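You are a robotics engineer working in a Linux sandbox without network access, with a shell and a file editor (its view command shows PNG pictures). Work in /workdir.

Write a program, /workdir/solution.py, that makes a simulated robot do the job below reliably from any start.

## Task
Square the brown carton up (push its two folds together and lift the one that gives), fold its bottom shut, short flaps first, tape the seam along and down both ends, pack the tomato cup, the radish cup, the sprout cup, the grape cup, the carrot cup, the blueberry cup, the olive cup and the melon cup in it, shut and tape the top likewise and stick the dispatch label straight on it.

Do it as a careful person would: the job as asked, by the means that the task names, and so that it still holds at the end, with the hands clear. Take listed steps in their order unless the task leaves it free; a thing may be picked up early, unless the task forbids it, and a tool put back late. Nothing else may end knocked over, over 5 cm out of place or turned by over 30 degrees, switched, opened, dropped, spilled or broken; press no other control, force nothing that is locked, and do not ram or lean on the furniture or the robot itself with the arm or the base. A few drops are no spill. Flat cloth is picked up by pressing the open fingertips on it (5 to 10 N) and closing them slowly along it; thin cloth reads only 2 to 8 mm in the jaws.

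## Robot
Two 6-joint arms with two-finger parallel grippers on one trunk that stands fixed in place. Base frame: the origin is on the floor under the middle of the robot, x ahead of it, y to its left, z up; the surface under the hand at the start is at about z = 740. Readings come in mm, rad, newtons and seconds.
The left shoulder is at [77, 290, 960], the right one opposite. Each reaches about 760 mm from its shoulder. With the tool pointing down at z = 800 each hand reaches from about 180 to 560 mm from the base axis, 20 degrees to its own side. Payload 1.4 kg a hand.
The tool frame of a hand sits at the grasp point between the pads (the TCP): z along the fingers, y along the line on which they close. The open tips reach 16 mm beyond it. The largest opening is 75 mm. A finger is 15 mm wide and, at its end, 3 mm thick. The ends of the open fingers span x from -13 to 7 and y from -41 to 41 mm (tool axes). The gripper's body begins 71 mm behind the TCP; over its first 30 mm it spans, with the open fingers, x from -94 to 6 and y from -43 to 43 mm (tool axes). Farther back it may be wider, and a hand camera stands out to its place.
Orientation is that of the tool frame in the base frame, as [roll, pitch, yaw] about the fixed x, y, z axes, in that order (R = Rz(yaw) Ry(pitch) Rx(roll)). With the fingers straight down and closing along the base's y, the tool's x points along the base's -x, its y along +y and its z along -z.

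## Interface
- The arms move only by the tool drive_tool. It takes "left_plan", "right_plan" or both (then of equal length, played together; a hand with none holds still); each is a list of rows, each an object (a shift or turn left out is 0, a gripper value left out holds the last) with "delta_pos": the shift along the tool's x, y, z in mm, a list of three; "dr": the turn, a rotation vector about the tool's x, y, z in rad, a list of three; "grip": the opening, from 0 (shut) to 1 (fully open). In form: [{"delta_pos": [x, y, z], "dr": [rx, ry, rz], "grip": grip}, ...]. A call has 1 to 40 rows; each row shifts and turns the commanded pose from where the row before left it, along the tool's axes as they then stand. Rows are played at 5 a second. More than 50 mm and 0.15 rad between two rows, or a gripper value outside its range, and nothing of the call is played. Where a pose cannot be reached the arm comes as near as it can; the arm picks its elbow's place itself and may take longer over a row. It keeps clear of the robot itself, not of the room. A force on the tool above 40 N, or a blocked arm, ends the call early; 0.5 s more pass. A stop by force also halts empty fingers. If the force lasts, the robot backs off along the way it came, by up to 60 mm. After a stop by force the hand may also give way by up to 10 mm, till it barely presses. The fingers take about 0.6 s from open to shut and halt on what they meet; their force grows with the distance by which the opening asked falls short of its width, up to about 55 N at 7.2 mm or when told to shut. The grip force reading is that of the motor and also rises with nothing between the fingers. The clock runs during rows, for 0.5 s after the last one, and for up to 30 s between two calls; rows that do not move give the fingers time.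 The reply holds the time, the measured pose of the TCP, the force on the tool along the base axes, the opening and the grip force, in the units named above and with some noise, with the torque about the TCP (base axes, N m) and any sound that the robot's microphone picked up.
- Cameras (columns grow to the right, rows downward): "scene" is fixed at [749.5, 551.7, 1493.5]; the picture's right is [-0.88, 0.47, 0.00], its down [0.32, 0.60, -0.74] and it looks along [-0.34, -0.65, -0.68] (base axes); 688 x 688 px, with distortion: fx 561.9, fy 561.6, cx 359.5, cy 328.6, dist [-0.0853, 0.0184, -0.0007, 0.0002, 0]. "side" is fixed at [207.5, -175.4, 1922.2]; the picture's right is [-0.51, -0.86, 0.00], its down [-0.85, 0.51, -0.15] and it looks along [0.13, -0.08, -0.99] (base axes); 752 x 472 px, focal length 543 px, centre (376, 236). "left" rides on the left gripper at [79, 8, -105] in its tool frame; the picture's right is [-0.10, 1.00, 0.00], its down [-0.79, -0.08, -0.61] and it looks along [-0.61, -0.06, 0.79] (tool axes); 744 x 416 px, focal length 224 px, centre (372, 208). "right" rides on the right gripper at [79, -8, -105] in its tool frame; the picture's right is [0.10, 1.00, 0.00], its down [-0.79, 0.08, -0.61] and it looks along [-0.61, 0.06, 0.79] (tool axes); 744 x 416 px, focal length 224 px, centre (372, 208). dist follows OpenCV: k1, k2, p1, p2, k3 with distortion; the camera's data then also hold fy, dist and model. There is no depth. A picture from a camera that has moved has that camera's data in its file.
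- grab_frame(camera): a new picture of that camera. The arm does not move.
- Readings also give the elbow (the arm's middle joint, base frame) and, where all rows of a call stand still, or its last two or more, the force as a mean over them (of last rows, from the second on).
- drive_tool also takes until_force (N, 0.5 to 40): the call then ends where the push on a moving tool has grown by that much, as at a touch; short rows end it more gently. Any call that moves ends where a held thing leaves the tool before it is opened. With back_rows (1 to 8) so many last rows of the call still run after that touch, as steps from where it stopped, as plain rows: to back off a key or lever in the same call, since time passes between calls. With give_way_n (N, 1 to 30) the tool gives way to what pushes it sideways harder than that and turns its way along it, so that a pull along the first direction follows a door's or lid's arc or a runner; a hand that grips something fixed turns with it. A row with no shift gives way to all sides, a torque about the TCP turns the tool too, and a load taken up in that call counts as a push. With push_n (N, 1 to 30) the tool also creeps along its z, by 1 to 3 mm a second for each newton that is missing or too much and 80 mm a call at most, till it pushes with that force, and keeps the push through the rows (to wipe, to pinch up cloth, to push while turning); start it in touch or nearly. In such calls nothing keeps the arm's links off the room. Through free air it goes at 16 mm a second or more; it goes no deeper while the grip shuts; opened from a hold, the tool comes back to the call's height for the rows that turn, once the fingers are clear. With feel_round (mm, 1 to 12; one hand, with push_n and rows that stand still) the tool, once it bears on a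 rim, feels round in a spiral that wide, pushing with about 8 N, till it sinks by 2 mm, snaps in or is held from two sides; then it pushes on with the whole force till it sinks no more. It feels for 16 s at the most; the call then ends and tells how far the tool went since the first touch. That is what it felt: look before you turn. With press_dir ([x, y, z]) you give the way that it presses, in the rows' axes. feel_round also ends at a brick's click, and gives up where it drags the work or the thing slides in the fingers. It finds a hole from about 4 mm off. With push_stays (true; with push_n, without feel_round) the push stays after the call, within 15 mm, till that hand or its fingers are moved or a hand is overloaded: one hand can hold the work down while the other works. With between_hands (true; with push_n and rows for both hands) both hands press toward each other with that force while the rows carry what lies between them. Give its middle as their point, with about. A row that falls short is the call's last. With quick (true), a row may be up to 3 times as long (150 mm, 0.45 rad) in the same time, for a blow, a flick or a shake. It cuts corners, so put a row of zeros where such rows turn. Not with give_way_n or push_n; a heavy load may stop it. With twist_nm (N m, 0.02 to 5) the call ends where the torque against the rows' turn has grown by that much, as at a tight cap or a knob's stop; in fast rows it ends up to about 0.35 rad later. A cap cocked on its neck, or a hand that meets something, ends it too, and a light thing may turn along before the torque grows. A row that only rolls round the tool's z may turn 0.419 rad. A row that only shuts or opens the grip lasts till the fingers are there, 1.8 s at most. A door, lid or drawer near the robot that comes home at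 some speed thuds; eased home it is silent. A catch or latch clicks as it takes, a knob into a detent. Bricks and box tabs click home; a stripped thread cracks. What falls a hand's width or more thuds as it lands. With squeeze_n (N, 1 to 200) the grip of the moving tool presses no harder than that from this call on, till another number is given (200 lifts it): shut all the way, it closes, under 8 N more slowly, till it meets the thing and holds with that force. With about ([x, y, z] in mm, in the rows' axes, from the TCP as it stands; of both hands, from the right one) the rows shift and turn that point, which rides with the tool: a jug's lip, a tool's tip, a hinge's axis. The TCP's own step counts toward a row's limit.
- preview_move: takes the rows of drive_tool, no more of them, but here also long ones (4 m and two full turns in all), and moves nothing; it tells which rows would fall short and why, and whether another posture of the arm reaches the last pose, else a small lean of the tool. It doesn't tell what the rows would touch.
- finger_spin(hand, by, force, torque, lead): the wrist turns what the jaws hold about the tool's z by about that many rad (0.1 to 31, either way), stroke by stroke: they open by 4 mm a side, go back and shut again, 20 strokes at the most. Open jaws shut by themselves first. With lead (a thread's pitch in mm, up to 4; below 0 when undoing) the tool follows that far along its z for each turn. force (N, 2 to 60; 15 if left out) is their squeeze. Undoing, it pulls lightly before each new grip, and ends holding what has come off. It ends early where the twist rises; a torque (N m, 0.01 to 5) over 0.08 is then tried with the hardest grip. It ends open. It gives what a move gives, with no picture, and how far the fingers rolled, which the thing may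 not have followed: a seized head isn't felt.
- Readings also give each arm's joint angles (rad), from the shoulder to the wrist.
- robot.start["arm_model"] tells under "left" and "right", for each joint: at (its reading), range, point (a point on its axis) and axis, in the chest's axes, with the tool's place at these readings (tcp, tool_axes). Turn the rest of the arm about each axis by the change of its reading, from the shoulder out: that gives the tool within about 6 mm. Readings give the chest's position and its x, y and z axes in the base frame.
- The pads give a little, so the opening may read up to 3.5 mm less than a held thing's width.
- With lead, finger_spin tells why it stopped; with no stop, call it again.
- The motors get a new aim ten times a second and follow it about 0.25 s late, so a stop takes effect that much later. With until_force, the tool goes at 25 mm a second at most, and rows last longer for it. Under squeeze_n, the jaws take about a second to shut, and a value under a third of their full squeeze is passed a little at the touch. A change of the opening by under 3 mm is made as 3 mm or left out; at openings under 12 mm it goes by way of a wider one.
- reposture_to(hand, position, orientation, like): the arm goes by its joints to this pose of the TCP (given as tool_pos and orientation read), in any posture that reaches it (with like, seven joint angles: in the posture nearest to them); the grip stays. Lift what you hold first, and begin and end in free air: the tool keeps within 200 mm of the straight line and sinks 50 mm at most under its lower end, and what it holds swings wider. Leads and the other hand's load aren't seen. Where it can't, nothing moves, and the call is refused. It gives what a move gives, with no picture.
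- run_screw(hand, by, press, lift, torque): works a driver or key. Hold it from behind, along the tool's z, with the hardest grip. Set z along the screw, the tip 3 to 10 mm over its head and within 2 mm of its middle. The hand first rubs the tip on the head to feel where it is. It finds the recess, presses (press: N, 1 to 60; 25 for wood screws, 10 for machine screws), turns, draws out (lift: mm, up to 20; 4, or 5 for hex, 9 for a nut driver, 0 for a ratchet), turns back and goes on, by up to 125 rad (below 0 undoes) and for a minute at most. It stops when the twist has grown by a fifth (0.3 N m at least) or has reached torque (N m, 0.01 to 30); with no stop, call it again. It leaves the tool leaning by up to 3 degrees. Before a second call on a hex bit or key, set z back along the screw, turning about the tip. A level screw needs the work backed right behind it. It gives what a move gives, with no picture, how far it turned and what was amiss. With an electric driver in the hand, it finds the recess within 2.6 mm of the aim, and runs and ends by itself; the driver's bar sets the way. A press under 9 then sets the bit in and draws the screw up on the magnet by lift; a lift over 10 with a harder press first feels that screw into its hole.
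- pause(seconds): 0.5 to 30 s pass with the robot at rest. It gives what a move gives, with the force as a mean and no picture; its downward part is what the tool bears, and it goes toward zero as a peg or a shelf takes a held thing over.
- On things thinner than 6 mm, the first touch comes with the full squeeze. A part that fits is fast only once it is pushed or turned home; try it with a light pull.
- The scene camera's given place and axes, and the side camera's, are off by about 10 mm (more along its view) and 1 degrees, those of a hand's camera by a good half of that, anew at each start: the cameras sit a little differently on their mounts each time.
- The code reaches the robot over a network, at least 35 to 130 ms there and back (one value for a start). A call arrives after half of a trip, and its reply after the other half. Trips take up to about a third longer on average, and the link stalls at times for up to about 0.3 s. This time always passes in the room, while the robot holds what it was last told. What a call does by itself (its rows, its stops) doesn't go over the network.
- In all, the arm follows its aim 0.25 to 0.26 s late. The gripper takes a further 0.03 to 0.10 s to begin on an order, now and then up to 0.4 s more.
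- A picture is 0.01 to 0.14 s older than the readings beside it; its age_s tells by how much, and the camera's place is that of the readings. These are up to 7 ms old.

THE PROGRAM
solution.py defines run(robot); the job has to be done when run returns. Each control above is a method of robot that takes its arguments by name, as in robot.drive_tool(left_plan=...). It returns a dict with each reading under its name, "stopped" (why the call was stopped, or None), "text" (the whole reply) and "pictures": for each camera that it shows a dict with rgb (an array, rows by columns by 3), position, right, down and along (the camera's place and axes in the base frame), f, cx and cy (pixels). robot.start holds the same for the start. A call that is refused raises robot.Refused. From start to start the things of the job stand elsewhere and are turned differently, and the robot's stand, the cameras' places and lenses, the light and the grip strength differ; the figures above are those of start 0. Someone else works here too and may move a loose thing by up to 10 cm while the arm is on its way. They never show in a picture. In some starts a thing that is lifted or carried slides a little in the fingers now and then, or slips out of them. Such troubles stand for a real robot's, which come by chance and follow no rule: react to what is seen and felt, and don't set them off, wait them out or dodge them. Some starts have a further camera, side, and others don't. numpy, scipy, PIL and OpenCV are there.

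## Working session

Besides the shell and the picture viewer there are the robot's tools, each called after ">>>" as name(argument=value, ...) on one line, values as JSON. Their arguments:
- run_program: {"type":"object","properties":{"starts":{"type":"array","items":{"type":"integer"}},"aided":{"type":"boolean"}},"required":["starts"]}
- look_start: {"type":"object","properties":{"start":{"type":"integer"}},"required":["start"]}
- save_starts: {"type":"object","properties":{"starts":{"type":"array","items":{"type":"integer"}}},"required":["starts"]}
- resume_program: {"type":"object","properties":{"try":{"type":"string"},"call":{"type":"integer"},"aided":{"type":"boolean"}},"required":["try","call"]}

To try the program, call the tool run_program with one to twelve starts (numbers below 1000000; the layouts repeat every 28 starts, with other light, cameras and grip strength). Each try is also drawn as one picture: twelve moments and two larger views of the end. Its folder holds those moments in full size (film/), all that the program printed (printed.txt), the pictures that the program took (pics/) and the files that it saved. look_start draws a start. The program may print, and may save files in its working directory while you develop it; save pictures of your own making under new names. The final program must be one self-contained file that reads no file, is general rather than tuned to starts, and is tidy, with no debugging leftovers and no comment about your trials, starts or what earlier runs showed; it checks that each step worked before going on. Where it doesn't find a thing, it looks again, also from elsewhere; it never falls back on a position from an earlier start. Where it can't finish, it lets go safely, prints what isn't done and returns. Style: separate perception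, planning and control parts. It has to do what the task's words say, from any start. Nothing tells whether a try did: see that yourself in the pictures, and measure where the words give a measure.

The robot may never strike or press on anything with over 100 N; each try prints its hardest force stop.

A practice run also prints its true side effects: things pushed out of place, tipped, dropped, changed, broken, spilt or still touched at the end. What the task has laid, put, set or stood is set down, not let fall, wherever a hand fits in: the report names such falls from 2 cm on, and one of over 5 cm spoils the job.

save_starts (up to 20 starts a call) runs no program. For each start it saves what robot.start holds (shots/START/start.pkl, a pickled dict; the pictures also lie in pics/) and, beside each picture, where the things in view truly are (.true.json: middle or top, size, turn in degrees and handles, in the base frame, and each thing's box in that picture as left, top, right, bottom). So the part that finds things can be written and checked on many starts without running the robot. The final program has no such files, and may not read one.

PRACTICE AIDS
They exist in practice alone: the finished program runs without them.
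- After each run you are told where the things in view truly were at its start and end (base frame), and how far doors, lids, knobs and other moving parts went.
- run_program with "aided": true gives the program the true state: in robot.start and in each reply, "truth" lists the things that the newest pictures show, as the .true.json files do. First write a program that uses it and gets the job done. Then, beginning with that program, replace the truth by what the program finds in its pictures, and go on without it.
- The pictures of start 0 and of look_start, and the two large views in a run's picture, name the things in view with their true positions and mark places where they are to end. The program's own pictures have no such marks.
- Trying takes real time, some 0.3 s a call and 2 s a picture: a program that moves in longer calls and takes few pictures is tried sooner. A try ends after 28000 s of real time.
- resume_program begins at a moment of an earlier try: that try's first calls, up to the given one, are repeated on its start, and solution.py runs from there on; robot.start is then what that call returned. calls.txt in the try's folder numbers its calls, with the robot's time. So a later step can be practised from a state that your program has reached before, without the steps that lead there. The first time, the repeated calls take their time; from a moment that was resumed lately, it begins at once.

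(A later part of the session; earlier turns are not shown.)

```bash
cd /workdir && cat src/60_arms.py src/70_eyes.py
```

```text
# ================================================================= control

def between(start, poses, step, swing):
    """Evenly spaced poses from the start through the given ones."""
    out = []
    for goal in poses:
        far, angle = gap(start, goal)
        count = max(1, math.ceil(far / step - 1e-6), math.ceil(angle / swing - 1e-6))
        out += [blend(start, goal, (k + 1) / count) for k in range(count)]
        start = goal
    return out


class Arms:
    """Both arms and the cameras. All poses that go in and out are true ones, in the base frame."""

    def __init__(self, robot, world):
        self.robot, self.world, self.state = robot, world, robot.start
        self.nominal = {hand: Kinematics(robot.start, hand) for hand in HANDS}
        self.calibration = Calibration(self.nominal)
        self.command = {hand: self.reading(hand) for hand in HANDS}
        self.aim, self.heard, self.adrift = {}, "", set()
        self.load = dict.fromkeys(HANDS, NO_LOAD)
        self.recalibrated()

    @property
    def kin(self):
        return self.calibration.kin

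    def recalibrated(self):
        self.aim = {hand: self.true_pose(hand, self.command[hand]) for hand in HANDS}

    def reading(self, hand):
        R = Rotation.from_euler("xyz", self.state[hand + "_orientation"]).as_matrix()
        return pose(R, self.state[hand + "_tool_pos"])

    def motor_angles(self, hand, reading):
        q, rough = self.nominal[hand].inverse(reading), np.array(self.state[hand + "_joint angles"])[Kinematics.USED]
        return rough if q is None or norm(q - rough) > 2.5 else q

    def load_on(self, hand, q):
        """The torques that the held thing's weight puts on the joints."""
        kin, load = self.nominal[hand], self.load[hand]
        return kin.torques(q, -Z * load.weight, apply(kin.forward(q), load.centre)) if load.weight else np.zeros(6)

    def sag(self, hand, q):
        return self.kin[hand].flex * (self.nominal[hand].weight_on(q) + self.load_on(hand, q))

    def bent_joints(self, hand, reading):
        q = self.motor_angles(hand, reading)
        return q + self.sag(hand, q)

    def true_pose(self, hand, reading):
        return self.kin[hand].forward(self.bent_joints(hand, reading))

    def to_command(self, hand, T):
        q = self.kin[hand].inverse(T)
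        if q is None:
            return self.command[hand] @ inv(self.aim[hand]) @ T
        return self.nominal[hand].forward(q - self.sag(hand, q) - self.load_on(hand, q) / Kinematics.STIFFNESS)

    def joints(self, hand):
        return self.bent_joints(hand, self.reading(hand))

    def read(self, hand):
        return self.true_pose(hand, self.reading(hand))

    def force(self, hand):
        return np.array(self.state[hand + "_ft_force"], float)

    def opening(self, hand):
        return float(self.state[hand + "_opening"])

    def tool_balls(self, hand, opening=None):
        return np.vstack([hand_balls(hand, self.opening(hand) if opening is None else opening), self.load[hand].balls])

    def balls(self, hand):
        return arm_balls(self.kin[hand], self.joints(hand), self.tool_balls(hand))

    def room(self, hand):
        """All that this hand has to keep clear of, with the other arm where it is now."""
        return Room(self.world.groups(), self.balls(OTHER[hand]))

    def look(self, camera):
        """A new picture, or None where the robot lacks that camera."""
        if camera not in self.robot.start["pictures"]:
            return None
        reply = self.robot.grab_frame(camera=camera)
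        self.state = {**self.state, **reply}
        view = View(camera, reply["pictures"][camera])
        if camera in HANDS:
            view.joints = self.motor_angles(camera, self.reading(camera))
            view.torques = self.nominal[camera].weight_on(view.joints) + self.load_on(camera, view.joints)
            view.mount = inv(self.reading(camera)) @ view.given
        self.calibration.correct(view)
        balls = np.vstack([self.balls(hand) for hand in HANDS])
        view.robot = balls[np.linalg.norm(balls[:, :3] - view.eye, axis=1) > 50]
        return view

    def pause(self, seconds):
        self.state = {**self.state, **self.robot.pause(seconds=seconds)}

    def row_to(self, hand, T):
        command = self.to_command(hand, T)
        step = inv(self.command[hand]) @ command
        far, angle = gap(np.eye(4), step)
        step = blend(np.eye(4), step, min(1.0, 49 / max(far, 1), 0.148 / max(angle, 0.01)))
        self.aim[hand], self.command[hand] = T, self.command[hand] @ step
        return {"delta_pos": step[:3, 3].tolist(), "dr": rotvec_of(step[:3, :3]).tolist()}

    def drive(self, paths, grips, options):
        """One call of the robot. Gives the number of rows played, and why it ended early or None."""
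        plans, commands = {}, {}
        for hand, path in paths.items():
            rows, commands[hand] = zip(*[(self.row_to(hand, T), self.command[hand]) for T in path])
            if grips.get(hand) is not None:
                rows[0]["grip"] = min(1.0, max(0.0, grips[hand] / FULL_OPENING))
            plans[hand + "_plan"] = list(rows)
        self.state = self.robot.drive_tool(**plans, **options)
        text, why, played = self.state["text"], self.state["stopped"], len(rows)
        self.heard += " ".join(line for line in text.split("\n") if line.startswith("heard"))
        if why:
            played = int(np.clip(int(re.search(r"\d+|$", why).group() or played), 1, played))
            for hand, path in paths.items():
                self.aim[hand], self.command[hand] = path[played - 1], commands[hand][played - 1]
            self.adrift.update(paths)
        self.resync(*[hand for hand in HANDS if hand + " hand" in (why or "") or hand + " hand out of reach" in text])
        return played, why or ("out of reach" if "out of reach" in text else None)

    def play(self, paths, grips=None, **options):
        """Plays poses, one a row, for one hand or both. Gives None, or why the move ended early. The robot also stops
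        where a finger merely loses touch; then the move goes on."""
        self.heard, aims, alarms = "", dict(self.aim), 0
        while any(paths.values()):
            count = max(map(len, paths.values()))
            paths = {hand: path + path[-1:] * (count - len(path)) for hand, path in paths.items()}
            played, why = self.drive({hand: path[:40] for hand, path in paths.items()}, grips or {}, options)
            if why and ("left the tool" not in why or alarms > 4):
                return why
            if why:
                hand, alarms = "left" if "left hand" in why else "right", alarms + 1
                self.check_hold(hand, 1.0)
                paths = {h: path + path[-1:] * 2 for h, path in {hand: [aims[hand]] * count, **paths}.items()}
            paths = {hand: path[played:] for hand, path in paths.items()}
        for hand in HANDS:
            self.check_hold(hand)
        return None

    def check_hold(self, hand, wait=0.0):
        load = self.load[hand]
        if load.width and wait:
            self.pause(wait)
        if self.opening(hand) < load.width - 0.01 and load.width:
            self.load[hand] = NO_LOAD
            raise Slip("the %s has slipped out of the %s hand" % (load.name, hand))

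    def resync(self, *hands):
        """After a stop, the robot's command is where its tool stands."""
        for hand in hands:
            self.command[hand], self.aim[hand] = self.reading(hand), self.read(hand)
            self.adrift.add(hand)

    def anchor(self, hand):
        """In free air, tells the robot outright where the hand is meant to be, as rows only tell it by how much to move."""
        command = self.command[hand]
        try:
            self.state = self.robot.reposture_to(hand=hand, position=command[:3, 3].tolist(), like=self.state[hand + "_joint angles"],
                                                 orientation=Rotation.from_matrix(command[:3, :3]).as_euler("xyz").tolist())
            self.adrift.discard(hand)
        except self.robot.Refused:
            pass

    def follow(self, paths, grips, **options):
        """Like play, for moves that have to go through. A hand may fall short, but not run into something."""
        why = self.play(paths, grips, **options)
        if why and why != "out of reach":
            raise Trouble(why.split(";")[0])

    def move(self, hand, *poses, step=25.0, swing=0.11, grip=None, **options):
        self.follow({hand: between(self.aim[hand], poses, step, swing)}, {hand: grip}, **options)

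    def both(self, pairs, step=25.0, swing=0.11, grips=None, **options):
        """Moves both hands in step through pairs of poses (left, right)."""
        paths, last = {hand: [] for hand in HANDS}, [self.aim[hand] for hand in HANDS]
        for pair in pairs:
            count = max(len(between(a, [b], step, swing)) for a, b in zip(last, pair))
            for hand, a, b in zip(HANDS, last, pair):
                paths[hand] += [blend(a, b, (k + 1) / count) for k in range(count)]
            last = pair
        self.follow(paths, grips, **options)

    def grip(self, hand, opening, rows=1, **options):
        self.play({hand: [self.aim[hand]] * rows}, {hand: opening}, **options)

    def let_go(self, hand, opening):
        self.load[hand] = NO_LOAD
        self.move(hand, self.aim[hand])
        self.grip(hand, opening, 2)

    def withdraw(self, hand):
        """Takes an empty hand off whatever it touches."""
        if self.opening(hand) < 8 or self.load[hand].name:
            self.let_go(hand, self.opening(hand) + 15)
        if self.room(hand).clearance(self.balls(hand)) < 25:
            here = self.read(hand)
            self.move(hand, here, backed(here, 30), shifted(backed(here, 50), Z * 35), step=12)

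    def park(self, hand):
        """Takes an arm to its own side, out of the way of the other and of the cameras."""
        head = 75 * SIDE[hand]
        place = down(flat(self.kin[hand].base) + heading(head) * 270 + Z * 985, head, 12)
        if gap(self.aim[hand], place)[0] > 20:
            self.travel(hand, place)

    def settle(self, hand, goal, point=TIP, within=1.5, tries=3):
        """Makes up for the arm's friction and sag, till a point of the free hand is where the goal has it."""
        for _ in range(tries):
            miss = apply(goal, point) - apply(self.read(hand), point)
            if norm(miss) < within or norm(miss) > 25:
                break
            self.move(hand, shifted(self.aim[hand], 0.85 * miss))

    def travel(self, hand, goal, grip=None, room=None, pace=1.0):
        """Goes to a pose by a clear way; the fingers go to the given opening (mm) meanwhile."""
        kin = self.kin[hand]
        target = kin.inverse(goal)
        if kin.margin(target) < 0:
            raise Trouble("a pose is out of the %s arm's reach" % hand)
        balls = self.tool_balls(hand, max(self.opening(hand), grip or 0))
        room = room or self.room(hand)
        if room.clearance(arm_balls(kin, target, balls)) < 0:
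            raise Trouble("something is in the %s arm's way" % hand)
        for attempt in range(3):
            start = kin.inverse(self.aim[hand])
            start = self.joints(hand) if start is None else start
            way = PathPlanner(kin, room, balls, attempt).plan(start, target)
            if way is None:
                break
            rows, last, before = [], self.aim[hand], self.aim[hand]
            for a, b in zip(way, way[1:]):
                for s in np.linspace(0, 1, 2 + int(np.abs(b - a).max() / 0.012))[1:]:
                    T = kin.forward(a + (b - a) * s)
                    far, angle = gap(last, T)
                    if far > 36 * pace or angle > 0.125:
                        rows.append(before)
                        last = before
                    before = T
            rows = [self.aim[hand]] + between(self.aim[hand], rows + [goal], 44, 0.14)
            why = self.play({hand: rows[1:]}, {hand: grip})
            misses = [far + 200 * angle for far, angle in (gap(self.read(hand), T) for T in rows)]
            if why is None and misses[-1] < 35:
                astray = hand in self.adrift or gap(self.read(hand), goal)[0] > 9
                return self.anchor(hand) if astray else None
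            self.resync(hand)
            at = int(np.argmin(misses))
            self.play({hand: between(self.aim[hand], rows[max(0, at - 4):max(1, at)][::-1], 25, 0.11)})
            room = room.plus(**{"hitch %d" % attempt: [drum(pose(None, rows[min(at + 1, len(rows) - 1)][:3, 3]), 5, 5)]})
        raise Trouble("no clear way for the %s arm" % hand)


# ======================================================== control: looking

UNSEEN = [box(pose(None, [880, 0, 860]), [260, 900, 150])]
OVERVIEWS = {"left": [(430, 250), (520, 0), (330, 480), (680, 300)], "right": [(430, -450), (520, -150), (330, -650), (620, -500)]}


class Eyes:
    """Takes the cameras to where they see a thing, and keeps the world up to date."""

    def __init__(self, arms):
        self.arms, self.world, self.views = arms, arms.world, []

    def fixed_views(self):
        return [view for view in map(self.arms.look, ("scene", "side")) if view]

    def hand_view(self, hand, points, eye):
        arms = self.arms
        for seed in (1, 2):
            try:
                arms.travel(hand, plan_view(arms.kin[hand], hand, arms.room(hand), arms.tool_balls(hand), points, eye,
                                            arms.joints(hand), seed))
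                break
            except Slip:
                raise
            except Trouble:
                continue
        return arms.look(hand)

    def view_from(self, hand, points, way, distance):
        """A picture from a direction whose y counts toward the hand's own side."""
        return self.hand_view(hand, points, np.mean(points, axis=0) + unit(vec(*way) * vec(1, SIDE[hand], 1)) * distance)

    def overview(self, hand, spot):
        self.arms.park(OTHER[hand])
        return self.view_from(hand, [vec(*spot, TABLE) + heading(way) * 130 for way in range(0, 360, 90)], (-0.25, 0.1, 1), 400)

    def calibrate(self):
        """Each hand looks at the lids in many postures."""
        arms, calibration = self.arms, self.arms.calibration
        for hand in HANDS:
            arms.park(OTHER[hand])
            done = []
            for count, main in ((3, True), (6, True), (3, False)):
                self.world.cups = {name: p - Z * CUP_HEIGHT for name, p in calibration.lids.items()}
                lids = np.array(list(calibration.lids.values()))
                grouped = np.linalg.norm(lids - np.median(lids, axis=0), axis=1) < 450
                lids = lids[grouped if main else ~grouped & (lids[:, 1] * SIDE[hand] > 0)]
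                stops = len(lids) and plan_survey(arms.kin[hand], hand, arms.room(hand), arms.tool_balls(hand), lids, count, done, len(done))
                while stops:
                    done.append(stops.pop(int(np.argmin(np.linalg.norm(np.array(stops) - arms.joints(hand), axis=1)))))
                    with contextlib.suppress(Trouble):
                        arms.travel(hand, arms.kin[hand].forward(done[-1]))
                    calibration.add(arms.look(hand))
                calibration.solve()
                arms.recalibrated()

    def take_stock(self):
        """Finds the things in all pictures so far. Gives the names of those that are missing."""
        world, calibration = self.world, self.arms.calibration
        calibration.refine()
        self.arms.recalibrated()
        views = calibration.views
        world.cups = {name: p - Z * CUP_HEIGHT for name, p in calibration.lids.items()}
        world.carton, world.gun = find_flat_carton(views), find_gun(views)
        if world.carton is not None:
            world.table = find_table(views, world.carton)
            world.label, world.leaflet = find_label(views, world.table), find_leaflet(views, world.table) or UNSEEN
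        things = {"carton": world.carton, "tape gun": world.gun, "label": world.label}
        return [name for name in things if things[name] is None] + [name + " cup" for name in LID_COLOURS if name not in world.cups]

    def survey(self):
        arms, calibration = self.arms, self.arms.calibration
        self.world.leaflet = UNSEEN
        for hand in HANDS:
            arms.park(hand)
        for view in self.fixed_views():
            calibration.add(view)
        for hand in HANDS:
            for spot in OVERVIEWS[hand][:2]:
                calibration.add(self.overview(hand, spot))
        if len(calibration.lids) < 3:
            raise Trouble("the cups are not to be seen")
        self.calibrate()
        if self.take_stock():
            for hand in HANDS:
                for spot in OVERVIEWS[hand][2:]:
                    calibration.add(self.overview(hand, spot))
            missing = self.take_stock()
            if missing:
                raise Trouble("not found: " + ", ".join(missing))

    def note_cups(self, view, *names):
        """Takes from a picture the places of the named cups on the table, and of others that have been moved."""
        world, found = self.world, find_lids(view)
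        for name, lid in found.items():
            standing = name in world.cups and name not in world.packed
            if name in names or (standing and norm(flat(lid - world.cups[name])) > 4 * view.doubt):
                world.cups[name] = lid - Z * CUP_HEIGHT
        return found

    def fit(self, views, or_else=()):
        """Takes the carton from pictures; it may be as believed, or as one of the others. False if it is neither."""
        beliefs = [self.world.carton, *or_else]
        carton, share = fit_carton(views, *beliefs)
        if share < 0.75:
            aside = [belief.but(nudged(belief.T, [*heading(way)[:2] * 60, 0])) for belief in beliefs for way in range(0, 360, 60)]
            carton, share = fit_carton(views, carton, *aside)
        if share > 0.6:
            self.world.carton = carton
        return share > 0.6

    def carton(self, *hands, or_else=()):
        """Looks at the carton with the fixed cameras and those of the named hands, if need be from a second place."""
        points = corners(self.world.carton.shapes())[::5]
        for way in ((-0.3, 0.55, 0.78), (-0.45, 0.3, 0.85)):
            self.views = [self.view_from(hand, points, way, 400) for hand in hands] + self.fixed_views()
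            for view in self.views:
                self.note_cups(view)
            if self.fit(self.views, or_else):
                return self.world.carton
        raise Trouble("the carton is not as it should be")

    def taped(self):
        """Whether the carton, just seen, has tape along its seam and down its right wall."""
        carton = self.world.carton
        wall = self.view_from("right", apply(carton.T, [[HALF_LENGTH, 0, 0], [HALF_LENGTH, 0, HALF_HEIGHT]]), (-0.3, 0.8, 0.5), 230)
        return not (tape_cover([*self.views, wall], carton) < [0.85, 0.6]).any()

    def gun(self):
        for way, distance in (((-0.25, 0, 1), 290), ((-0.3, 0.4, 0.85), 380)):
            view = self.view_from("right", apply(self.world.gun, [[-60, 0, 0], [130, 65, 20], [165, 0, 20]]), way, distance)
            found = find_gun([view] + (self.fixed_views() if distance > 300 else []), self.world.gun)
            if found is not None:
                self.world.gun = found
                return found
        raise Trouble("the tape gun is not to be seen")

    def label(self):
        L = self.world.label
        for back, up in ((70, 200), (40, 300)):
            view = self.hand_view("right", corners(feeder_shapes(L)), L[:3, 3] - L[:3, 1] * back + Z * up)
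            found = find_label([view], self.world.table, L)
            if found is not None:
                self.world.label = found
                return found
        raise Trouble("the label is not on its feeder")

    def stuck_label(self):
        spot = label_spot(self.world.carton)
        return find_stuck_label([self.view_from("left", corners([box(spot, [60, 80, 0])]), (-0.25, 0.3, 1), 260)], spot)

    def cup(self, hand, name):
        """Where a cup stands on the table, or None if it is not seen standing near its last place."""
        lid = self.world.cups[name] + Z * CUP_HEIGHT
        back = unit(flat(self.arms.kin[hand].base - lid))
        for eye in (lid + back * 130 + Z * 250, lid + back * 60 + cross(back, Z) * 60 + Z * 330):
            if name in self.note_cups(self.hand_view(hand, lid, eye), name):
                return self.world.cups[name]
        return None

    def contents(self, hand):
        """Looks into the carton from above. Gives the names of the cups that stand in it."""
        world, floor = self.world, apply(self.world.carton.T, Z * FLOOR)
        view = self.hand_view(hand, apply(world.carton.T, [[x, y, 60] for x in (-110, 110) for y in (-70, 70)]), floor + Z * 400)
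        self.fit([view] + self.fixed_views())
        lids = {name: locate_lid(view, name, world.cups[name] + Z * CUP_HEIGHT, 30) for name in world.packed}
        world.cups.update({name: lid - Z * CUP_HEIGHT for name, lid in lids.items() if lid is not None})
        return [name for name, lid in lids.items() if lid is not None]
```

```bash
cd /workdir && cat src/35_things.py src/52_grips.py
```

```text
# ====================================================== models: the things

CUP_RADIUS, CUP_HEIGHT = 27.0, 60.0
HALF_LENGTH, HALF_WIDTH, HALF_HEIGHT, BOARD, FLAP = 125.0, 85.0, 48.0, 4.0, 86.0
SIDES = ("left", "right", "near", "far")
LABEL_HALF, FEEDER_HEIGHT = vec(38, 57), 75.0
LEAFLET_HALF, LEAFLET_LEAN = vec(2, 210, 163), 36.0
HUB, ROLLER, ROLLER_RADIUS = vec(129.5, 27.5, 24), vec(231, -32, 0), 14.5
GUN_HEIGHT, GUN_WEIGHT, GUN_CENTRE = 29.0, 4.0, vec(95, 15, 0)
GUN_BALLS = np.array([[-45, 0, 0, 22], [-15, 0, 0, 22], [128, 26, 0, 52], [100, 50, 0, 30], [154, 50, 0, 30],
                      [128, 55, 0, 30], [150, 2, 0, 30], [95, 2, 0, 30], [185, -10, 0, 28], [212, -18, 14, 16],
                      [212, -18, -14, 16], [231, -32, 14, 14], [231, -32, -14, 14]]
                     + [[x, y, -20, 9] for x, y in ((72, -38), (112, -38), (152, -38), (192, -38), (228, 18))], float)


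class Load:
    """What a hand holds: the least opening that it leaves and, in the tool's frame, balls that cover it, its weight
    and where that acts."""

    def __init__(self, name, width=0.0, balls=np.zeros((0, 4)), weight=0.0, centre=(0, 0, 0)):
        self.name, self.width, self.balls = name, width, balls
        self.weight, self.centre = weight, np.asarray(centre, float)


NO_LOAD, FLAP_LOAD = Load(None), Load("carton", 1.2)


def gun_load(grip):
    return Load("tape gun", 15, placed(inv(grip), GUN_BALLS), GUN_WEIGHT, apply(inv(grip), GUN_CENTRE))


class Carton:
    """The carton as a ring of four walls. Its frame has x along the length, toward the robot's right, and z
    through the opening that is being worked on. Flap angles run from 0 (straight on) to 90 (shut)."""

    def __init__(self, T, skew=90.0, upper=None, lower=None):
        self.T, self.skew = T, skew
        self.upper = dict(upper or dict.fromkeys(SIDES, 0.0))
        self.lower = dict(lower or dict.fromkeys(SIDES, 0.0))

    def but(self, T=None, skew=None, **upper):
        return Carton(self.T if T is None else T, self.skew if skew is None else skew, {**self.upper, **upper},
                      self.lower)

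    def wall(self, side):
        """A wall's frame (x along it, y outward, z as the carton's) at its middle, and its half length."""
        slant = vec(cosd(self.skew), sind(self.skew), 0)
        across = vec(slant[1], -slant[0], 0)
        out, middle, half = {"left": (-across, -X * HALF_LENGTH, HALF_WIDTH), "right": (across, X * HALF_LENGTH, HALF_WIDTH),
                             "near": (-Y, -slant * HALF_WIDTH, HALF_LENGTH), "far": (Y, slant * HALF_WIDTH, HALF_LENGTH)}[side]
        return self.T @ pose(axes_zy(Z, out), middle + out * BOARD / 2), half

    def flap(self, side, angle=None, upper=True):
        """A flap's frame on the middle of its crease: x along the crease, y out of its face, z toward its edge."""
        W, half = self.wall(side)
        if angle is None:
            angle = (self.upper if upper else self.lower)[side]
        height = HALF_HEIGHT - (BOARD if half == HALF_WIDTH else 0)
        return W @ pose(None if upper else turn(Y, 180)) @ pose(turn(X, angle), Z * height)

    def flap_shape(self, side, angle=None, upper=True):
        return box(self.flap(side, angle, upper) @ pose(None, Z * FLAP / 2), [self.wall(side)[1] - 2, BOARD / 2, FLAP / 2])

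    def groups(self):
        walls = [box(W, [half + 2, BOARD / 2, HALF_HEIGHT]) for W, half in map(self.wall, SIDES)]
        out = {"carton": walls + [self.flap_shape(side, upper=False) for side in SIDES]}
        return {**out, **{side + " flap": [self.flap_shape(side)] for side in SIDES}}

    def shapes(self):
        return [shape for group in self.groups().values() for shape in group]

    def set_down(self):
        lowest = min(T[2, 3] - np.abs(T[2, :3]) @ half for T, half, _ in self.shapes())
        return self.but(shifted(self.T, Z * (TABLE - lowest)))

    def reframed(self, axis, skew, swap, upper, lower):
        return Carton(self.T @ pose(turn(axis, 180)), skew, *({s: flaps[swap.get(s, s)] for s in SIDES} for flaps in (upper, lower)))

    def turned_over(self):
        """The same carton in a frame whose z goes through the other opening."""
        return self.reframed(X, 180 - self.skew, {"near": "far", "far": "near"}, self.lower, self.upper)

    def turned_round(self):
        """The same carton in a frame whose x goes toward the other end."""
        return self.reframed(Z, self.skew, {"near": "far", "far": "near", **OTHER}, self.upper, self.lower)


def lying_carton(corner, along, skew):
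    """The carton on its long wall, given the left end of that wall on the table and the way along it."""
    middle = corner + along * (HALF_LENGTH + HALF_WIDTH * cosd(skew)) + Z * (BOARD + HALF_WIDTH * sind(skew))
    return Carton(pose(axes_zx(cross(along, Z), along), middle), skew)


def corners(shapes):
    return np.vstack([apply(T, half * np.array(list(itertools.product((-1, 1), repeat=3)))) for T, half, _ in shapes])


def cup_shape(foot):
    return drum(pose(None, foot + Z * CUP_HEIGHT / 2), CUP_RADIUS + 1, CUP_HEIGHT / 2)


def lying_cup_shape(C):
    """C is the cup's frame: at its foot, with z toward the lid."""
    return drum(C @ pose(None, Z * CUP_HEIGHT / 2), CUP_RADIUS + 1, CUP_HEIGHT / 2)


def cup_balls(foot):
    return np.array([[*(foot + Z * height), CUP_RADIUS + 1] for height in (26, 38)])


def gun_shapes(G):
    return [box(G, [60, 12, 20]), drum(G @ pose(None, [128, 26, 2]), 55, 30), drum(G @ pose(None, ROLLER), 15, 28),
            box(G @ pose(turn(Z, -55), [197, 0, 0]), [55, 16, 28]), box(G @ pose(None, [150, -10, -27]), [85, 35, 2])]


def red_parts(G):
    """The gun's handle, and its hub as a twelve-sided plate."""
    hub = [box(G @ pose(turn(Z, way), HUB), [34.7, 9.3, 0.5]) for way in range(0, 180, 30)]
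    return [box(G @ pose(None, [5, 0, -1.5]), [64.5, 10.4, 15.3])] + hub


def feeder_shapes(L):
    """L is the label's frame: y along its length, away from the end that stands out."""
    return [box(L @ pose(None, [0, 26, -FEEDER_HEIGHT / 2]), [60, 59, FEEDER_HEIGHT / 2]), box(L, [*LABEL_HALF, 1])]


class World:
    def __init__(self):
        self.cups, self.carton, self.gun, self.label, self.leaflet = {}, None, None, None, []
        self.table, self.packed, self.fallen = None, [], {}

    def overhang(self, points):
        """How far the points stand out beyond the table; below 0 if they are all on it."""
        T, half, _ = self.table
        return float((np.abs(apply(inv(T), points))[..., :2] - half[:2]).max())

    def groups(self):
        out = dict(FIXED_SHAPES)
        out.update({name: [cup_shape(foot)] for name, foot in self.cups.items()})
        out.update({name: [lying_cup_shape(C)] for name, C in self.fallen.items()})
        if self.carton is not None:
            out.update(self.carton.groups())
        if self.gun is not None:
            out["gun"] = gun_shapes(self.gun)
        if self.label is not None:
            out["feeder"] = feeder_shapes(self.label)
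        if self.leaflet:
            out["leaflet"] = self.leaflet
        return out


def filling(shapes):
    """Points, as balls of no size, that fill the parts of the shapes that are as low as a cup."""
    grid = plane_grid((100, -800), (900, 700), 14.0, 0).reshape(-1, 3)
    balls = np.vstack([np.column_stack([grid + Z * (TABLE + height), np.zeros(len(grid))]) for height in (5, 30, 55)])
    return balls[Room({"shapes": shapes}).gaps(balls).min(0) < 8]


# ============================================== planning: cups and the tape gun

LID_SKIRT = 55.0


def cup_grip(foot, head, lean):
    """The pads on the lid of an upright cup. A hand that leans far takes it with its very ends."""
    height, depth = LID_SKIRT + np.interp(lean, [60, 69], [0, 5]), np.interp(abs(lean), [35, 65], [2, 9])
    return tool_at(foot + Z * height, down(foot, head, lean)[:3, :3], vec(-6, 0, depth))


def over(grip, height):
    """A pose on the way to a grip: from above, and for a hand that reaches far out also from behind."""
    return shifted(grip, height * (Z - flat(grip[:3, 2]) * np.interp(-grip[2, 2], [0.4, 0.65], [0.6, 0])))


def grip_options(kin, hand, room, foot, lean):
    """The least strain with which a hand at this lean takes or leaves a cup, and its heading then."""
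    balls, options = hand_balls(hand, FULL_OPENING), []
    for aside in range(-180, 180, 15) if abs(lean) < 50 else range(-30, 31, 5):
        head = bearing(foot - kin.base) + aside
        grip = cup_grip(foot, head, lean)
        if kin.slack(grip) > 0:
            poses = (grip, over(grip, 70))
            options.append((max(strain(kin, T, room, balls, want=18)[0] for T in poses) + abs(aside) / 1000, head))
    return min(options, default=(9.0, 0.0))


def plan_cup_move(kin, hand, room, foot, spots):
    """The best (strain, lean, heading at the cup, spot, heading there) by which to move a cup to one of the spots."""
    plans = []
    for lean in (-15, 0, 15, 30, 42, 52, 60, 66, 69):
        value, head = grip_options(kin, hand, room, foot, lean)
        for rank, spot in enumerate(spots if value < 1 else []):
            there, last = grip_options(kin, hand, room, spot, lean)
            plans.append((max(value, there) + abs(lean) / 250 + rank / 40, lean, head, spot, last))
            if there < 0.3:
                break
    return min(plans, key=lambda plan: plan[0], default=(9.0,))


def free_spots(world, kin, room, near, keep_out):
    """Places in an arm's reach with room for a cup and a hand round it, those closest to `near` first."""
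    grid = plane_grid((150, -750), (800, 650), 25.0, TABLE).reshape(-1, 3)
    balls = np.column_stack([grid + Z * 30, np.full(len(grid), CUP_RADIUS)])
    gaps = room.without("table").gaps(balls).min(0)
    if len(keep_out):
        apart = np.linalg.norm(balls[:, None, :3] - keep_out[None, :, :3], axis=2) - keep_out[:, 3] - CUP_RADIUS
        gaps = np.minimum(gaps, apart.min(1) + 10)
    reach = np.linalg.norm((grid - kin.base)[:, :2], axis=1)
    costs = np.linalg.norm(grid - near, axis=1) - 2 * np.minimum(gaps, 70) + 1.5 * np.maximum(reach - 420, 0)
    spots = []
    for k in np.argsort(costs):
        if gaps[k] > 32 and reach[k] < 700 and world.overhang(grid[k]) < -60 and all(norm(grid[k] - p) > 45 for p in spots):
            spots.append(grid[k])
    return spots[:30]


SLOTS = [((-84, 21), (-93, 58)), ((-88, -21), (-95, -58)), ((87, 21), (94, 58)), ((87, -21), (94, -58)),
         ((-50, 0),), ((11, 21), (1, 58)), ((11, -21), (1, -58)), ((48, 0),)]
FLOOR, RELEASE = -42.0, 61.0


def on_floor(carton, spot):
    """The floor lies lower between the short flaps."""
    return apply(carton.T, [*spot, FLOOR - (BOARD if abs(spot[0]) < HALF_LENGTH - FLAP else 0)])


def plan_packing(kin, hand, room, carton, spot, lean):
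    """How a hand at this lean stands a cup near a spot in the carton: the strain, and its poses from above the flaps down."""
    fingers, things = close_hand(hand, RELEASE), room.without("table")

    def way_in(p):
        foot = on_floor(carton, spot + p[1:])
        inward, outward = flat(carton.T[:3, 3] - foot), turn(cross(foot - kin.base, Z), 18)
        grip = cup_grip(np.zeros(3), bearing(carton.T[:3, 0] * SIDE[hand]) + p[0], lean)
        return [pose(outward, foot + Z * 190 + 0.2 * inward) @ grip] \
            + [shifted(grip, foot + Z * up + inward * share) for up, share in ((80, 0.08), (36, 0), (0, 0))]

    def trouble(p):
        way, cup = way_in(p), np.append(on_floor(carton, spot + p[1:]) + Z * 50, CUP_RADIUS)
        value = max(strain(kin, way[-1], room, fingers, want=9)[0], *[1 - kin.slack(T) / 0.25 for T in way[:2]],
                    1 - things.gaps(cup[None]).min() / 9)
        return value + abs(p[0]) / 150 + norm(p[1:]) / 30

    p, value = minimise(trouble, [(aside, 0, 0) for aside in range(-24, 25, 8)], (4, 1.5, 1.5), rounds=10)
    return value, way_in(p)


def plan_cup_into(kin, hand, room, carton, foot, spot):
    """The best (strain, lean, heading at the cup, poses in the carton) by which to pack a cup."""
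    middle, plans = np.interp(spot[0] * SIDE[hand], [-85, -50, 10, 50, 88], [-27, -16, 6, 31, 45]), []
    for lean in middle + vec(-3, 0, 4):
        value, head = grip_options(kin, hand, room, foot, lean)
        there, way = plan_packing(kin, hand, room, carton, spot, lean)
        plans.append((max(value, there) + 0.1 * min(value, there) + abs(lean) / 400, lean, head, way))
    return min(plans, key=lambda plan: plan[0])


def plan_nudge(kin, hand, room, start, goal):
    """The poses by which the backs of the shut fingers slide a cup from beside the carton's middle to its wall, where
    open fingers do not fit. The more they roll toward the cup, the lower they meet it."""
    push, fingers, palm = unit(goal - start), close_hand(hand, 0), hand_balls(hand, 0)[len(FINGERS):]
    across = cross(push, Z)
    head = bearing(across * np.sign(across @ (start - kin.base)))

    def behind_cup(p, foot, up, roll):
        R = turn(across, roll) @ down(foot, head + p[0], p[1])[:3, :3]
        return tool_at(foot - push * CUP_RADIUS + Z * (LID_SKIRT + up), R, vec(-12, 8 * np.sign(R[:, 1] @ push), 2))

    def poses(p):
        keys = (start - 4 * push, 38, p[2]), (start - 3 * push, 3, p[2]), ((start + goal) / 2, -6, p[2:].mean()), (goal + 6 * push, -8, p[3])
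        return [behind_cup(p, *key) for key in (*keys, (goal - 16 * push, 45, p[2]))]

    def trouble(p):
        way = poses(p)
        crowded = [strain(kin, T, room, fingers, want=9)[0] for T in way[1:4]] + [strain(kin, T, room, palm, want=20)[0] for T in way]
        return max(*crowded, 0.4) + abs(p[0]) / 50 + (abs(p[2] - 5) + abs(p[3] - 16)) / 100

    return poses(minimise(trouble, [(0, lean, 4, roll) for lean in (5, 40) for roll in (6, 14)], (3, 4, 2, 3), rounds=12)[0])


CARRY_GRIP = pose(axes_zy(-Z, Y), [15, 0, 0])
TAPING_GRIP = pose(axes_zy(-Z, -Y), [40, 0, 0])


def gun_space(G):
    """Balls round the lying gun and the hand that takes it, with room to spare."""
    balls = [placed(G, GUN_BALLS)] + [placed(G @ grip, hand_balls("right", 52)) for grip in (CARRY_GRIP, TAPING_GRIP)]
    return np.vstack(balls) + vec(0, 0, 0, 10)


def plan_gun_rest(kin, world, keep_out):
    """A place for the lying gun where the hand can leave it and take it again the other way round. Cups can give way."""
    room = Room(world.groups()).without("gun", *world.cups)
    things, cups = room.without("table").plus(work=keep_out), Room({"cups": list(map(cup_shape, world.cups.values()))})
    balls = hand_balls("right", 52)

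    def gun_at_rest(p):
        return pose(turn(Z, p[2]), [p[0], p[1], TABLE + GUN_HEIGHT])

    def trouble(p):
        G = gun_at_rest(p)
        values = [strain(kin, shifted(G @ grip, Z * up), room, balls, want=12)[0]
                  for grip in (CARRY_GRIP, TAPING_GRIP) for up in (0, 110)]
        values += [1 - things.clearance(placed(G, GUN_BALLS)) / 30,
                   1 + world.overhang(apply(G, [[40, 0, 0], [128, 26, 0], [200, -10, 0]])) / 40]
        return max(0.2, *values) + 0.2 * ramp(cups.clearance(gun_space(G)), 14, -10) + norm(p[:2] - home[:2]) / 3000

    home = world.gun[:3, 3]
    seeds = [(home[0] + x, home[1] + y, bearing(home + vec(x, y, 0) - kin.base) + yaw)
             for x in (-110, -40, 30, 100) for y in (-270, -200, -130, -60, 10) for yaw in (-110, -80, 80, 100)]
    return gun_at_rest(minimise(trouble, seeds, (30, 30, 12), rounds=24)[0])
```

```bash
cd /workdir && cat src/40_views.py && cat dev/x10.py dev/x9.py && cat mk.sh dry.sh
```

```text
# ===================================================== perception: pictures

TABLE_HUES = vec(0.11, -0.33)


class View:
    """A picture, with the lens and the pose of the camera that took it."""

    def __init__(self, camera, picture):
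        self.camera = camera
        self.rgb = np.asarray(picture["rgb"], np.float32)
        self.rgb *= 200 / max(float(np.percentile(self.rgb[::4, ::4], 98)), 5.0)
        self.focal = vec(picture["f"], picture.get("fy", picture["f"]))
        self.centre = vec(picture["cx"], picture["cy"])
        self.dist = np.array(picture.get("dist", np.zeros(5)), float)
        self.T = self.given = pose(axes_zx(picture["along"], picture["right"]), picture["position"])
        self.joints = self.torques = self.mount = None
        self.robot, self.tint, self.doubt = np.zeros((0, 4)), TABLE_HUES, 2.0

    @property
    def eye(self):
        return self.T[:3, 3]

    def hues(self):
        """How much redder and how much bluer than the table each pixel is. Shade does not change these."""
        smooth = np.log(cv2.GaussianBlur(self.rgb, (0, 0), 0.7) + 3)
        return (smooth[..., ::2] - smooth[..., 1:2] - self.tint).astype(np.float32)

    def shows(self, points, margin=2.0):
        """Which points are in the picture and not behind the robot's arms."""
        return self.inside(self.project(points), margin) & ~screened(self.eye, points, self.robot)

    def project(self, points, T=None):
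        """The pixels of points; those behind the camera or far off its axis land outside the picture."""
        T = self.T if T is None else T
        local = (np.asarray(points, float) - T[:3, 3]) @ T[:3, :3]
        depth = np.maximum(local[..., 2], 1e-3)
        x, y = np.clip(local[..., 0] / depth, -3, 3), np.clip(local[..., 1] / depth, -3, 3)
        if self.dist.any():
            k1, k2, p1, p2, k3 = self.dist
            r = x * x + y * y
            s = 1 + r * (k1 + r * (k2 + r * k3))
            x, y = x * s + 2 * p1 * x * y + p2 * (r + 2 * x * x), y * s + p1 * (r + 2 * y * y) + 2 * p2 * x * y
        return np.stack([x, y], -1) * self.focal + self.centre

    def on_plane(self, pixel, height):
        """Where the ray through a pixel meets a level plane."""
        K = np.array([[self.focal[0], 0, self.centre[0]], [0, self.focal[1], self.centre[1]], [0, 0, 1]])
        xy = cv2.undistortPoints(np.array(pixel, float).reshape(1, 1, 2), K, self.dist).ravel()
        ray = self.T[:3, :3] @ np.append(xy, 1)
        return self.eye + ray * (height - self.eye[2]) / ray[2]

    def inside(self, pixels, margin=2.0):
        size = vec(*self.rgb.shape[1::-1])
        return ((pixels > margin) & (pixels < size - margin)).all(-1)

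    def at(self, pixels, image=None):
        """The picture's values at pixels, an array of any shape."""
        image = self.rgb if image is None else image
        rows = pixels.reshape(-1, pixels.shape[-2] if pixels.ndim > 2 else 1, 2).astype(np.float32) - 0.5
        values = cv2.remap(image, rows, None, cv2.INTER_LINEAR, borderMode=cv2.BORDER_REPLICATE)
        return values.reshape(pixels.shape[:-1] + image.shape[2:])

    def grain(self, points):
        """The mm that a pixel covers at points of a level plane, in its coarser direction."""
        ray = np.asarray(points, float) - self.eye
        return np.abs(ray @ self.T[:3, 2]) / self.focal[0] * np.linalg.norm(ray, axis=-1) / np.maximum(-ray[..., 2], 1)


def ramp(value, low, high):
    return np.clip((value - low) / (high - low), 0, 1)


def plane_grid(low, high, step, height):
    x, y = np.meshgrid(np.arange(low[0], high[0], step), np.arange(low[1], high[1], step), indexing="ij")
    return np.stack([x, y, np.full_like(x, height)], -1).astype(float)


def disc(radius):
    return cv2.getStructuringElement(cv2.MORPH_ELLIPSE, (2 * radius + 1, 2 * radius + 1))


def peaks(score, least, radius, count):
    """The places of the highest local maxima of a map."""
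    found = np.argwhere((score >= cv2.dilate(score, disc(radius))) & (score > least))
    return sorted(map(tuple, found), key=lambda at: -score[at])[:count]


# ------------------------------------------------------------------ the lids

STICKER_RADIUS = 19.4
LID_COLOURS = {"tomato": (0.66, 0.22, 0.18), "radish": (0.84, 0.44, 0.58), "sprout": (0.27, 0.51, 0.25),
               "grape": (0.36, 0.23, 0.43), "carrot": (0.84, 0.49, 0.22), "blueberry": (0.23, 0.34, 0.59),
               "olive": (0.19, 0.18, 0.17), "melon": (0.87, 0.73, 0.27)}


def sticker_outline(view, white, centre):
    """Fits the rim of a lid's white sticker near a guess: its middle, and the ring's colours against the white."""
    angles = np.linspace(0, 2 * math.pi, 36, endpoint=False)
    rays, radii = np.column_stack([np.cos(angles), np.sin(angles), 0 * angles]), np.arange(0, 31, 0.5)
    waves = np.column_stack([np.ones(36), rays[:, :2], np.cos(2 * angles), np.sin(2 * angles)])
    rim, weights = np.full(36, STICKER_RADIUS), np.ones(36)
    for _ in range(3):
        pixels = view.project(centre + rays[:, None] * (radii[None, :, None] * rim[:, None, None] / STICKER_RADIUS))
        if not view.inside(pixels[:, :52], 0.5).all():
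            return None
        profile = view.at(pixels, white)
        paper = np.percentile(profile[:, 10:36], 80)
        dark = 42 + profile[:, 42:54].argmin(1)
        level = (paper + np.median(profile[np.arange(36), dark])) / 2
        bright = (profile > level) & (np.arange(len(radii)) < dark[:, None])
        last = np.where(bright, np.arange(len(radii)), 0).max(1)
        a, b = profile[np.arange(36), last], profile[np.arange(36), last + 1]
        found = (last + np.clip((a - level) / np.maximum(a - b, 1e-3), 0, 1)) * 0.5 * rim / STICKER_RADIUS
        for _ in range(5):
            shape = np.linalg.lstsq(waves * weights[:, None], found * weights, rcond=None)[0]
            misses = found - waves @ shape
            weights = 1 / np.sqrt(1 + (misses / 0.5) ** 2)
        centre, rim = centre + vec(shape[1], shape[2], 0), shape[0] + waves[:, 3:] @ shape[3:]
        if not 15 < shape[0] < 26 or norm(shape[3:]) > 2.6:
            return None
    if np.percentile(np.abs(misses), 85) > 0.35 + 0.22 * view.grain(centre):
        return None
    colours = view.at(view.project(centre + rays[:, None] * (rim[:, None] * vec(0.3, 0.5, 0.65, 0.8, 1.2))[..., None]))
    paper = colours[:, :4].reshape(-1, 3)
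    paper = paper[paper.min(1) >= np.percentile(paper.min(1), 60)].mean(0)
    if paper.min() < 0.7 * paper.max():
        return None
    return centre, colours[:, 4] / paper, shape[0]


def lid_name(ring):
    """The cup whose lid has this ring of colours, or None. Blur and gloss mix some white into them."""
    colour = np.median(ring, axis=0)
    shade = np.clip(ring @ colour / (colour @ colour), 0.65, 1.45)
    if np.percentile(np.linalg.norm(ring - np.outer(shade, colour), axis=1), 80) > 0.15:
        return None
    misses = {name: min(norm(colour - (np.array(c) * (1 - haze) + haze)) + 0.1 * haze for haze in (-0.1, 0, 0.1, 0.2, 0.3))
              for name, c in LID_COLOURS.items()}
    name = min(misses, key=misses.get)
    return name if misses[name] < 0.17 else None


def find_lids(view, height=TABLE + CUP_HEIGHT, low=(-50, -900), high=(950, 750)):
    """The middles of the upright cups' lids that a picture shows at a height, by name."""
    grid, white = plane_grid(low, high, 2.0, height), view.rgb.min(2)
    pixels = view.project(grid)
    plain = view.at(pixels, white)
    unlettered = cv2.morphologyEx(plain, cv2.MORPH_CLOSE, disc(3))
    steps = []
    for way in map(heading, range(0, 360, 30)):
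        inner, outer = (np.roll(image, np.round(-way[:2] * cells).astype(int), (0, 1))
                        for image, cells in ((unlettered, 6.5), (plain, 12)))
        steps.append((np.minimum(inner, unlettered) - outer) / (unlettered + 15))
    score = np.min(steps, axis=0) * (view.inside(pixels) & (view.grain(grid) < 5.0))
    lids = {}
    for at in peaks(cv2.blur(score.astype(np.float32), (3, 3)), 0.1, 10, 24):
        outline = sticker_outline(view, white, grid[at])
        name = outline and lid_name(outline[1])
        if name and name not in lids:
            lids[name] = outline[0]
    return lids


def locate_lid(view, name, guess, reach=20.0):
    """The middle of a known lid near a guess, or None. This also works in shade and from far aside."""
    rays = np.array([heading(way) for way in range(0, 360, 18)])
    places = plane_grid(guess[:2] - reach, guess[:2] + reach, 1.25, guess[2]).reshape(-1, 1, 3)
    pixels = [view.project(places + rays * radius) for radius in (8, 16.5, 22.7)]
    middle, inner, ring = map(view.at, pixels)
    paper = np.percentile(np.concatenate([middle, inner], axis=1), 75, axis=1, keepdims=True) + 1
    ring, misses = ring / paper, []
    for haze in (-0.1, 0.05, 0.2):
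        colour = np.array(LID_COLOURS[name]) * (1 - haze) + haze
        shade = np.clip(ring @ colour / (colour @ colour), 0.6, 1.35)
        misses.append(np.minimum(np.linalg.norm(ring - shade[..., None] * colour, axis=2), 0.4).mean(1))
    misfit = np.min(misses, axis=0) + np.minimum(np.linalg.norm(inner / paper - 1, axis=2), 0.5).mean(1) * 0.5 \
        + np.maximum(0, 0.72 - paper.min(2) / paper.max(2))[:, 0] + ~view.inside(pixels[2]).all(1)
    if misfit.min() > 0.34:
        return None
    return np.average(places[:, 0], axis=0, weights=np.maximum(0, misfit.min() + 0.04 - misfit))


_free = Job.free_hands
def free_and_look(self):
    _free(self)
    e = sys.exc_info()[1]
    if isinstance(e, Slip):
        for hand in HANDS:
            if hand + " hand" in str(e):
                p = flat(self.arms.read(hand)[:3, 3]) + Z * TABLE
                self.eyes.overview(hand, p[:2]); self.eyes.view_from(hand, [p], (-0.3, 0.3, 1), 280); self.eyes.fixed_views()
Job.free_hands = free_and_look


def run(robot):
    steps(robot)


def run(robot):
    spy, job, last = started(robot)
    site = shifted(job.site, X * 20) @ pose(turn(Z, 2))
    job.steer(site, 18, 5); peek(job, "end")
    job.tape(False)
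    DEV["done"] = "seal_top"; checkpoint(job, "seal_top")
    steps(robot)
#!/bin/bash
# usage: mk.sh exp.py  -> solution.py = src + harness + exp
cd /workdir; cat src/*.py dev/harness.py dev/truth.py "$@" > solution.py; python3 -m py_compile solution.py
#!/bin/bash
# dry.sh RUN CALL [lines]: dry run, shows warnings and the verdict
cd /workdir; python3 dev/fake.py $1 $2 > tmp/dry.txt 2>&1; rc=$?
grep -v "^$" tmp/dry.txt | grep "!!" | cut -c1-200 | head -5; tail -n ${3:-0} tmp/dry.txt | cut -c1-220
if [ $rc = 0 ]; then echo DRY OK; else grep -v '^ *[~^]*$' tmp/dry.txt | tail -n 6 | cut -c1-200; echo DRY FAIL; fi
```

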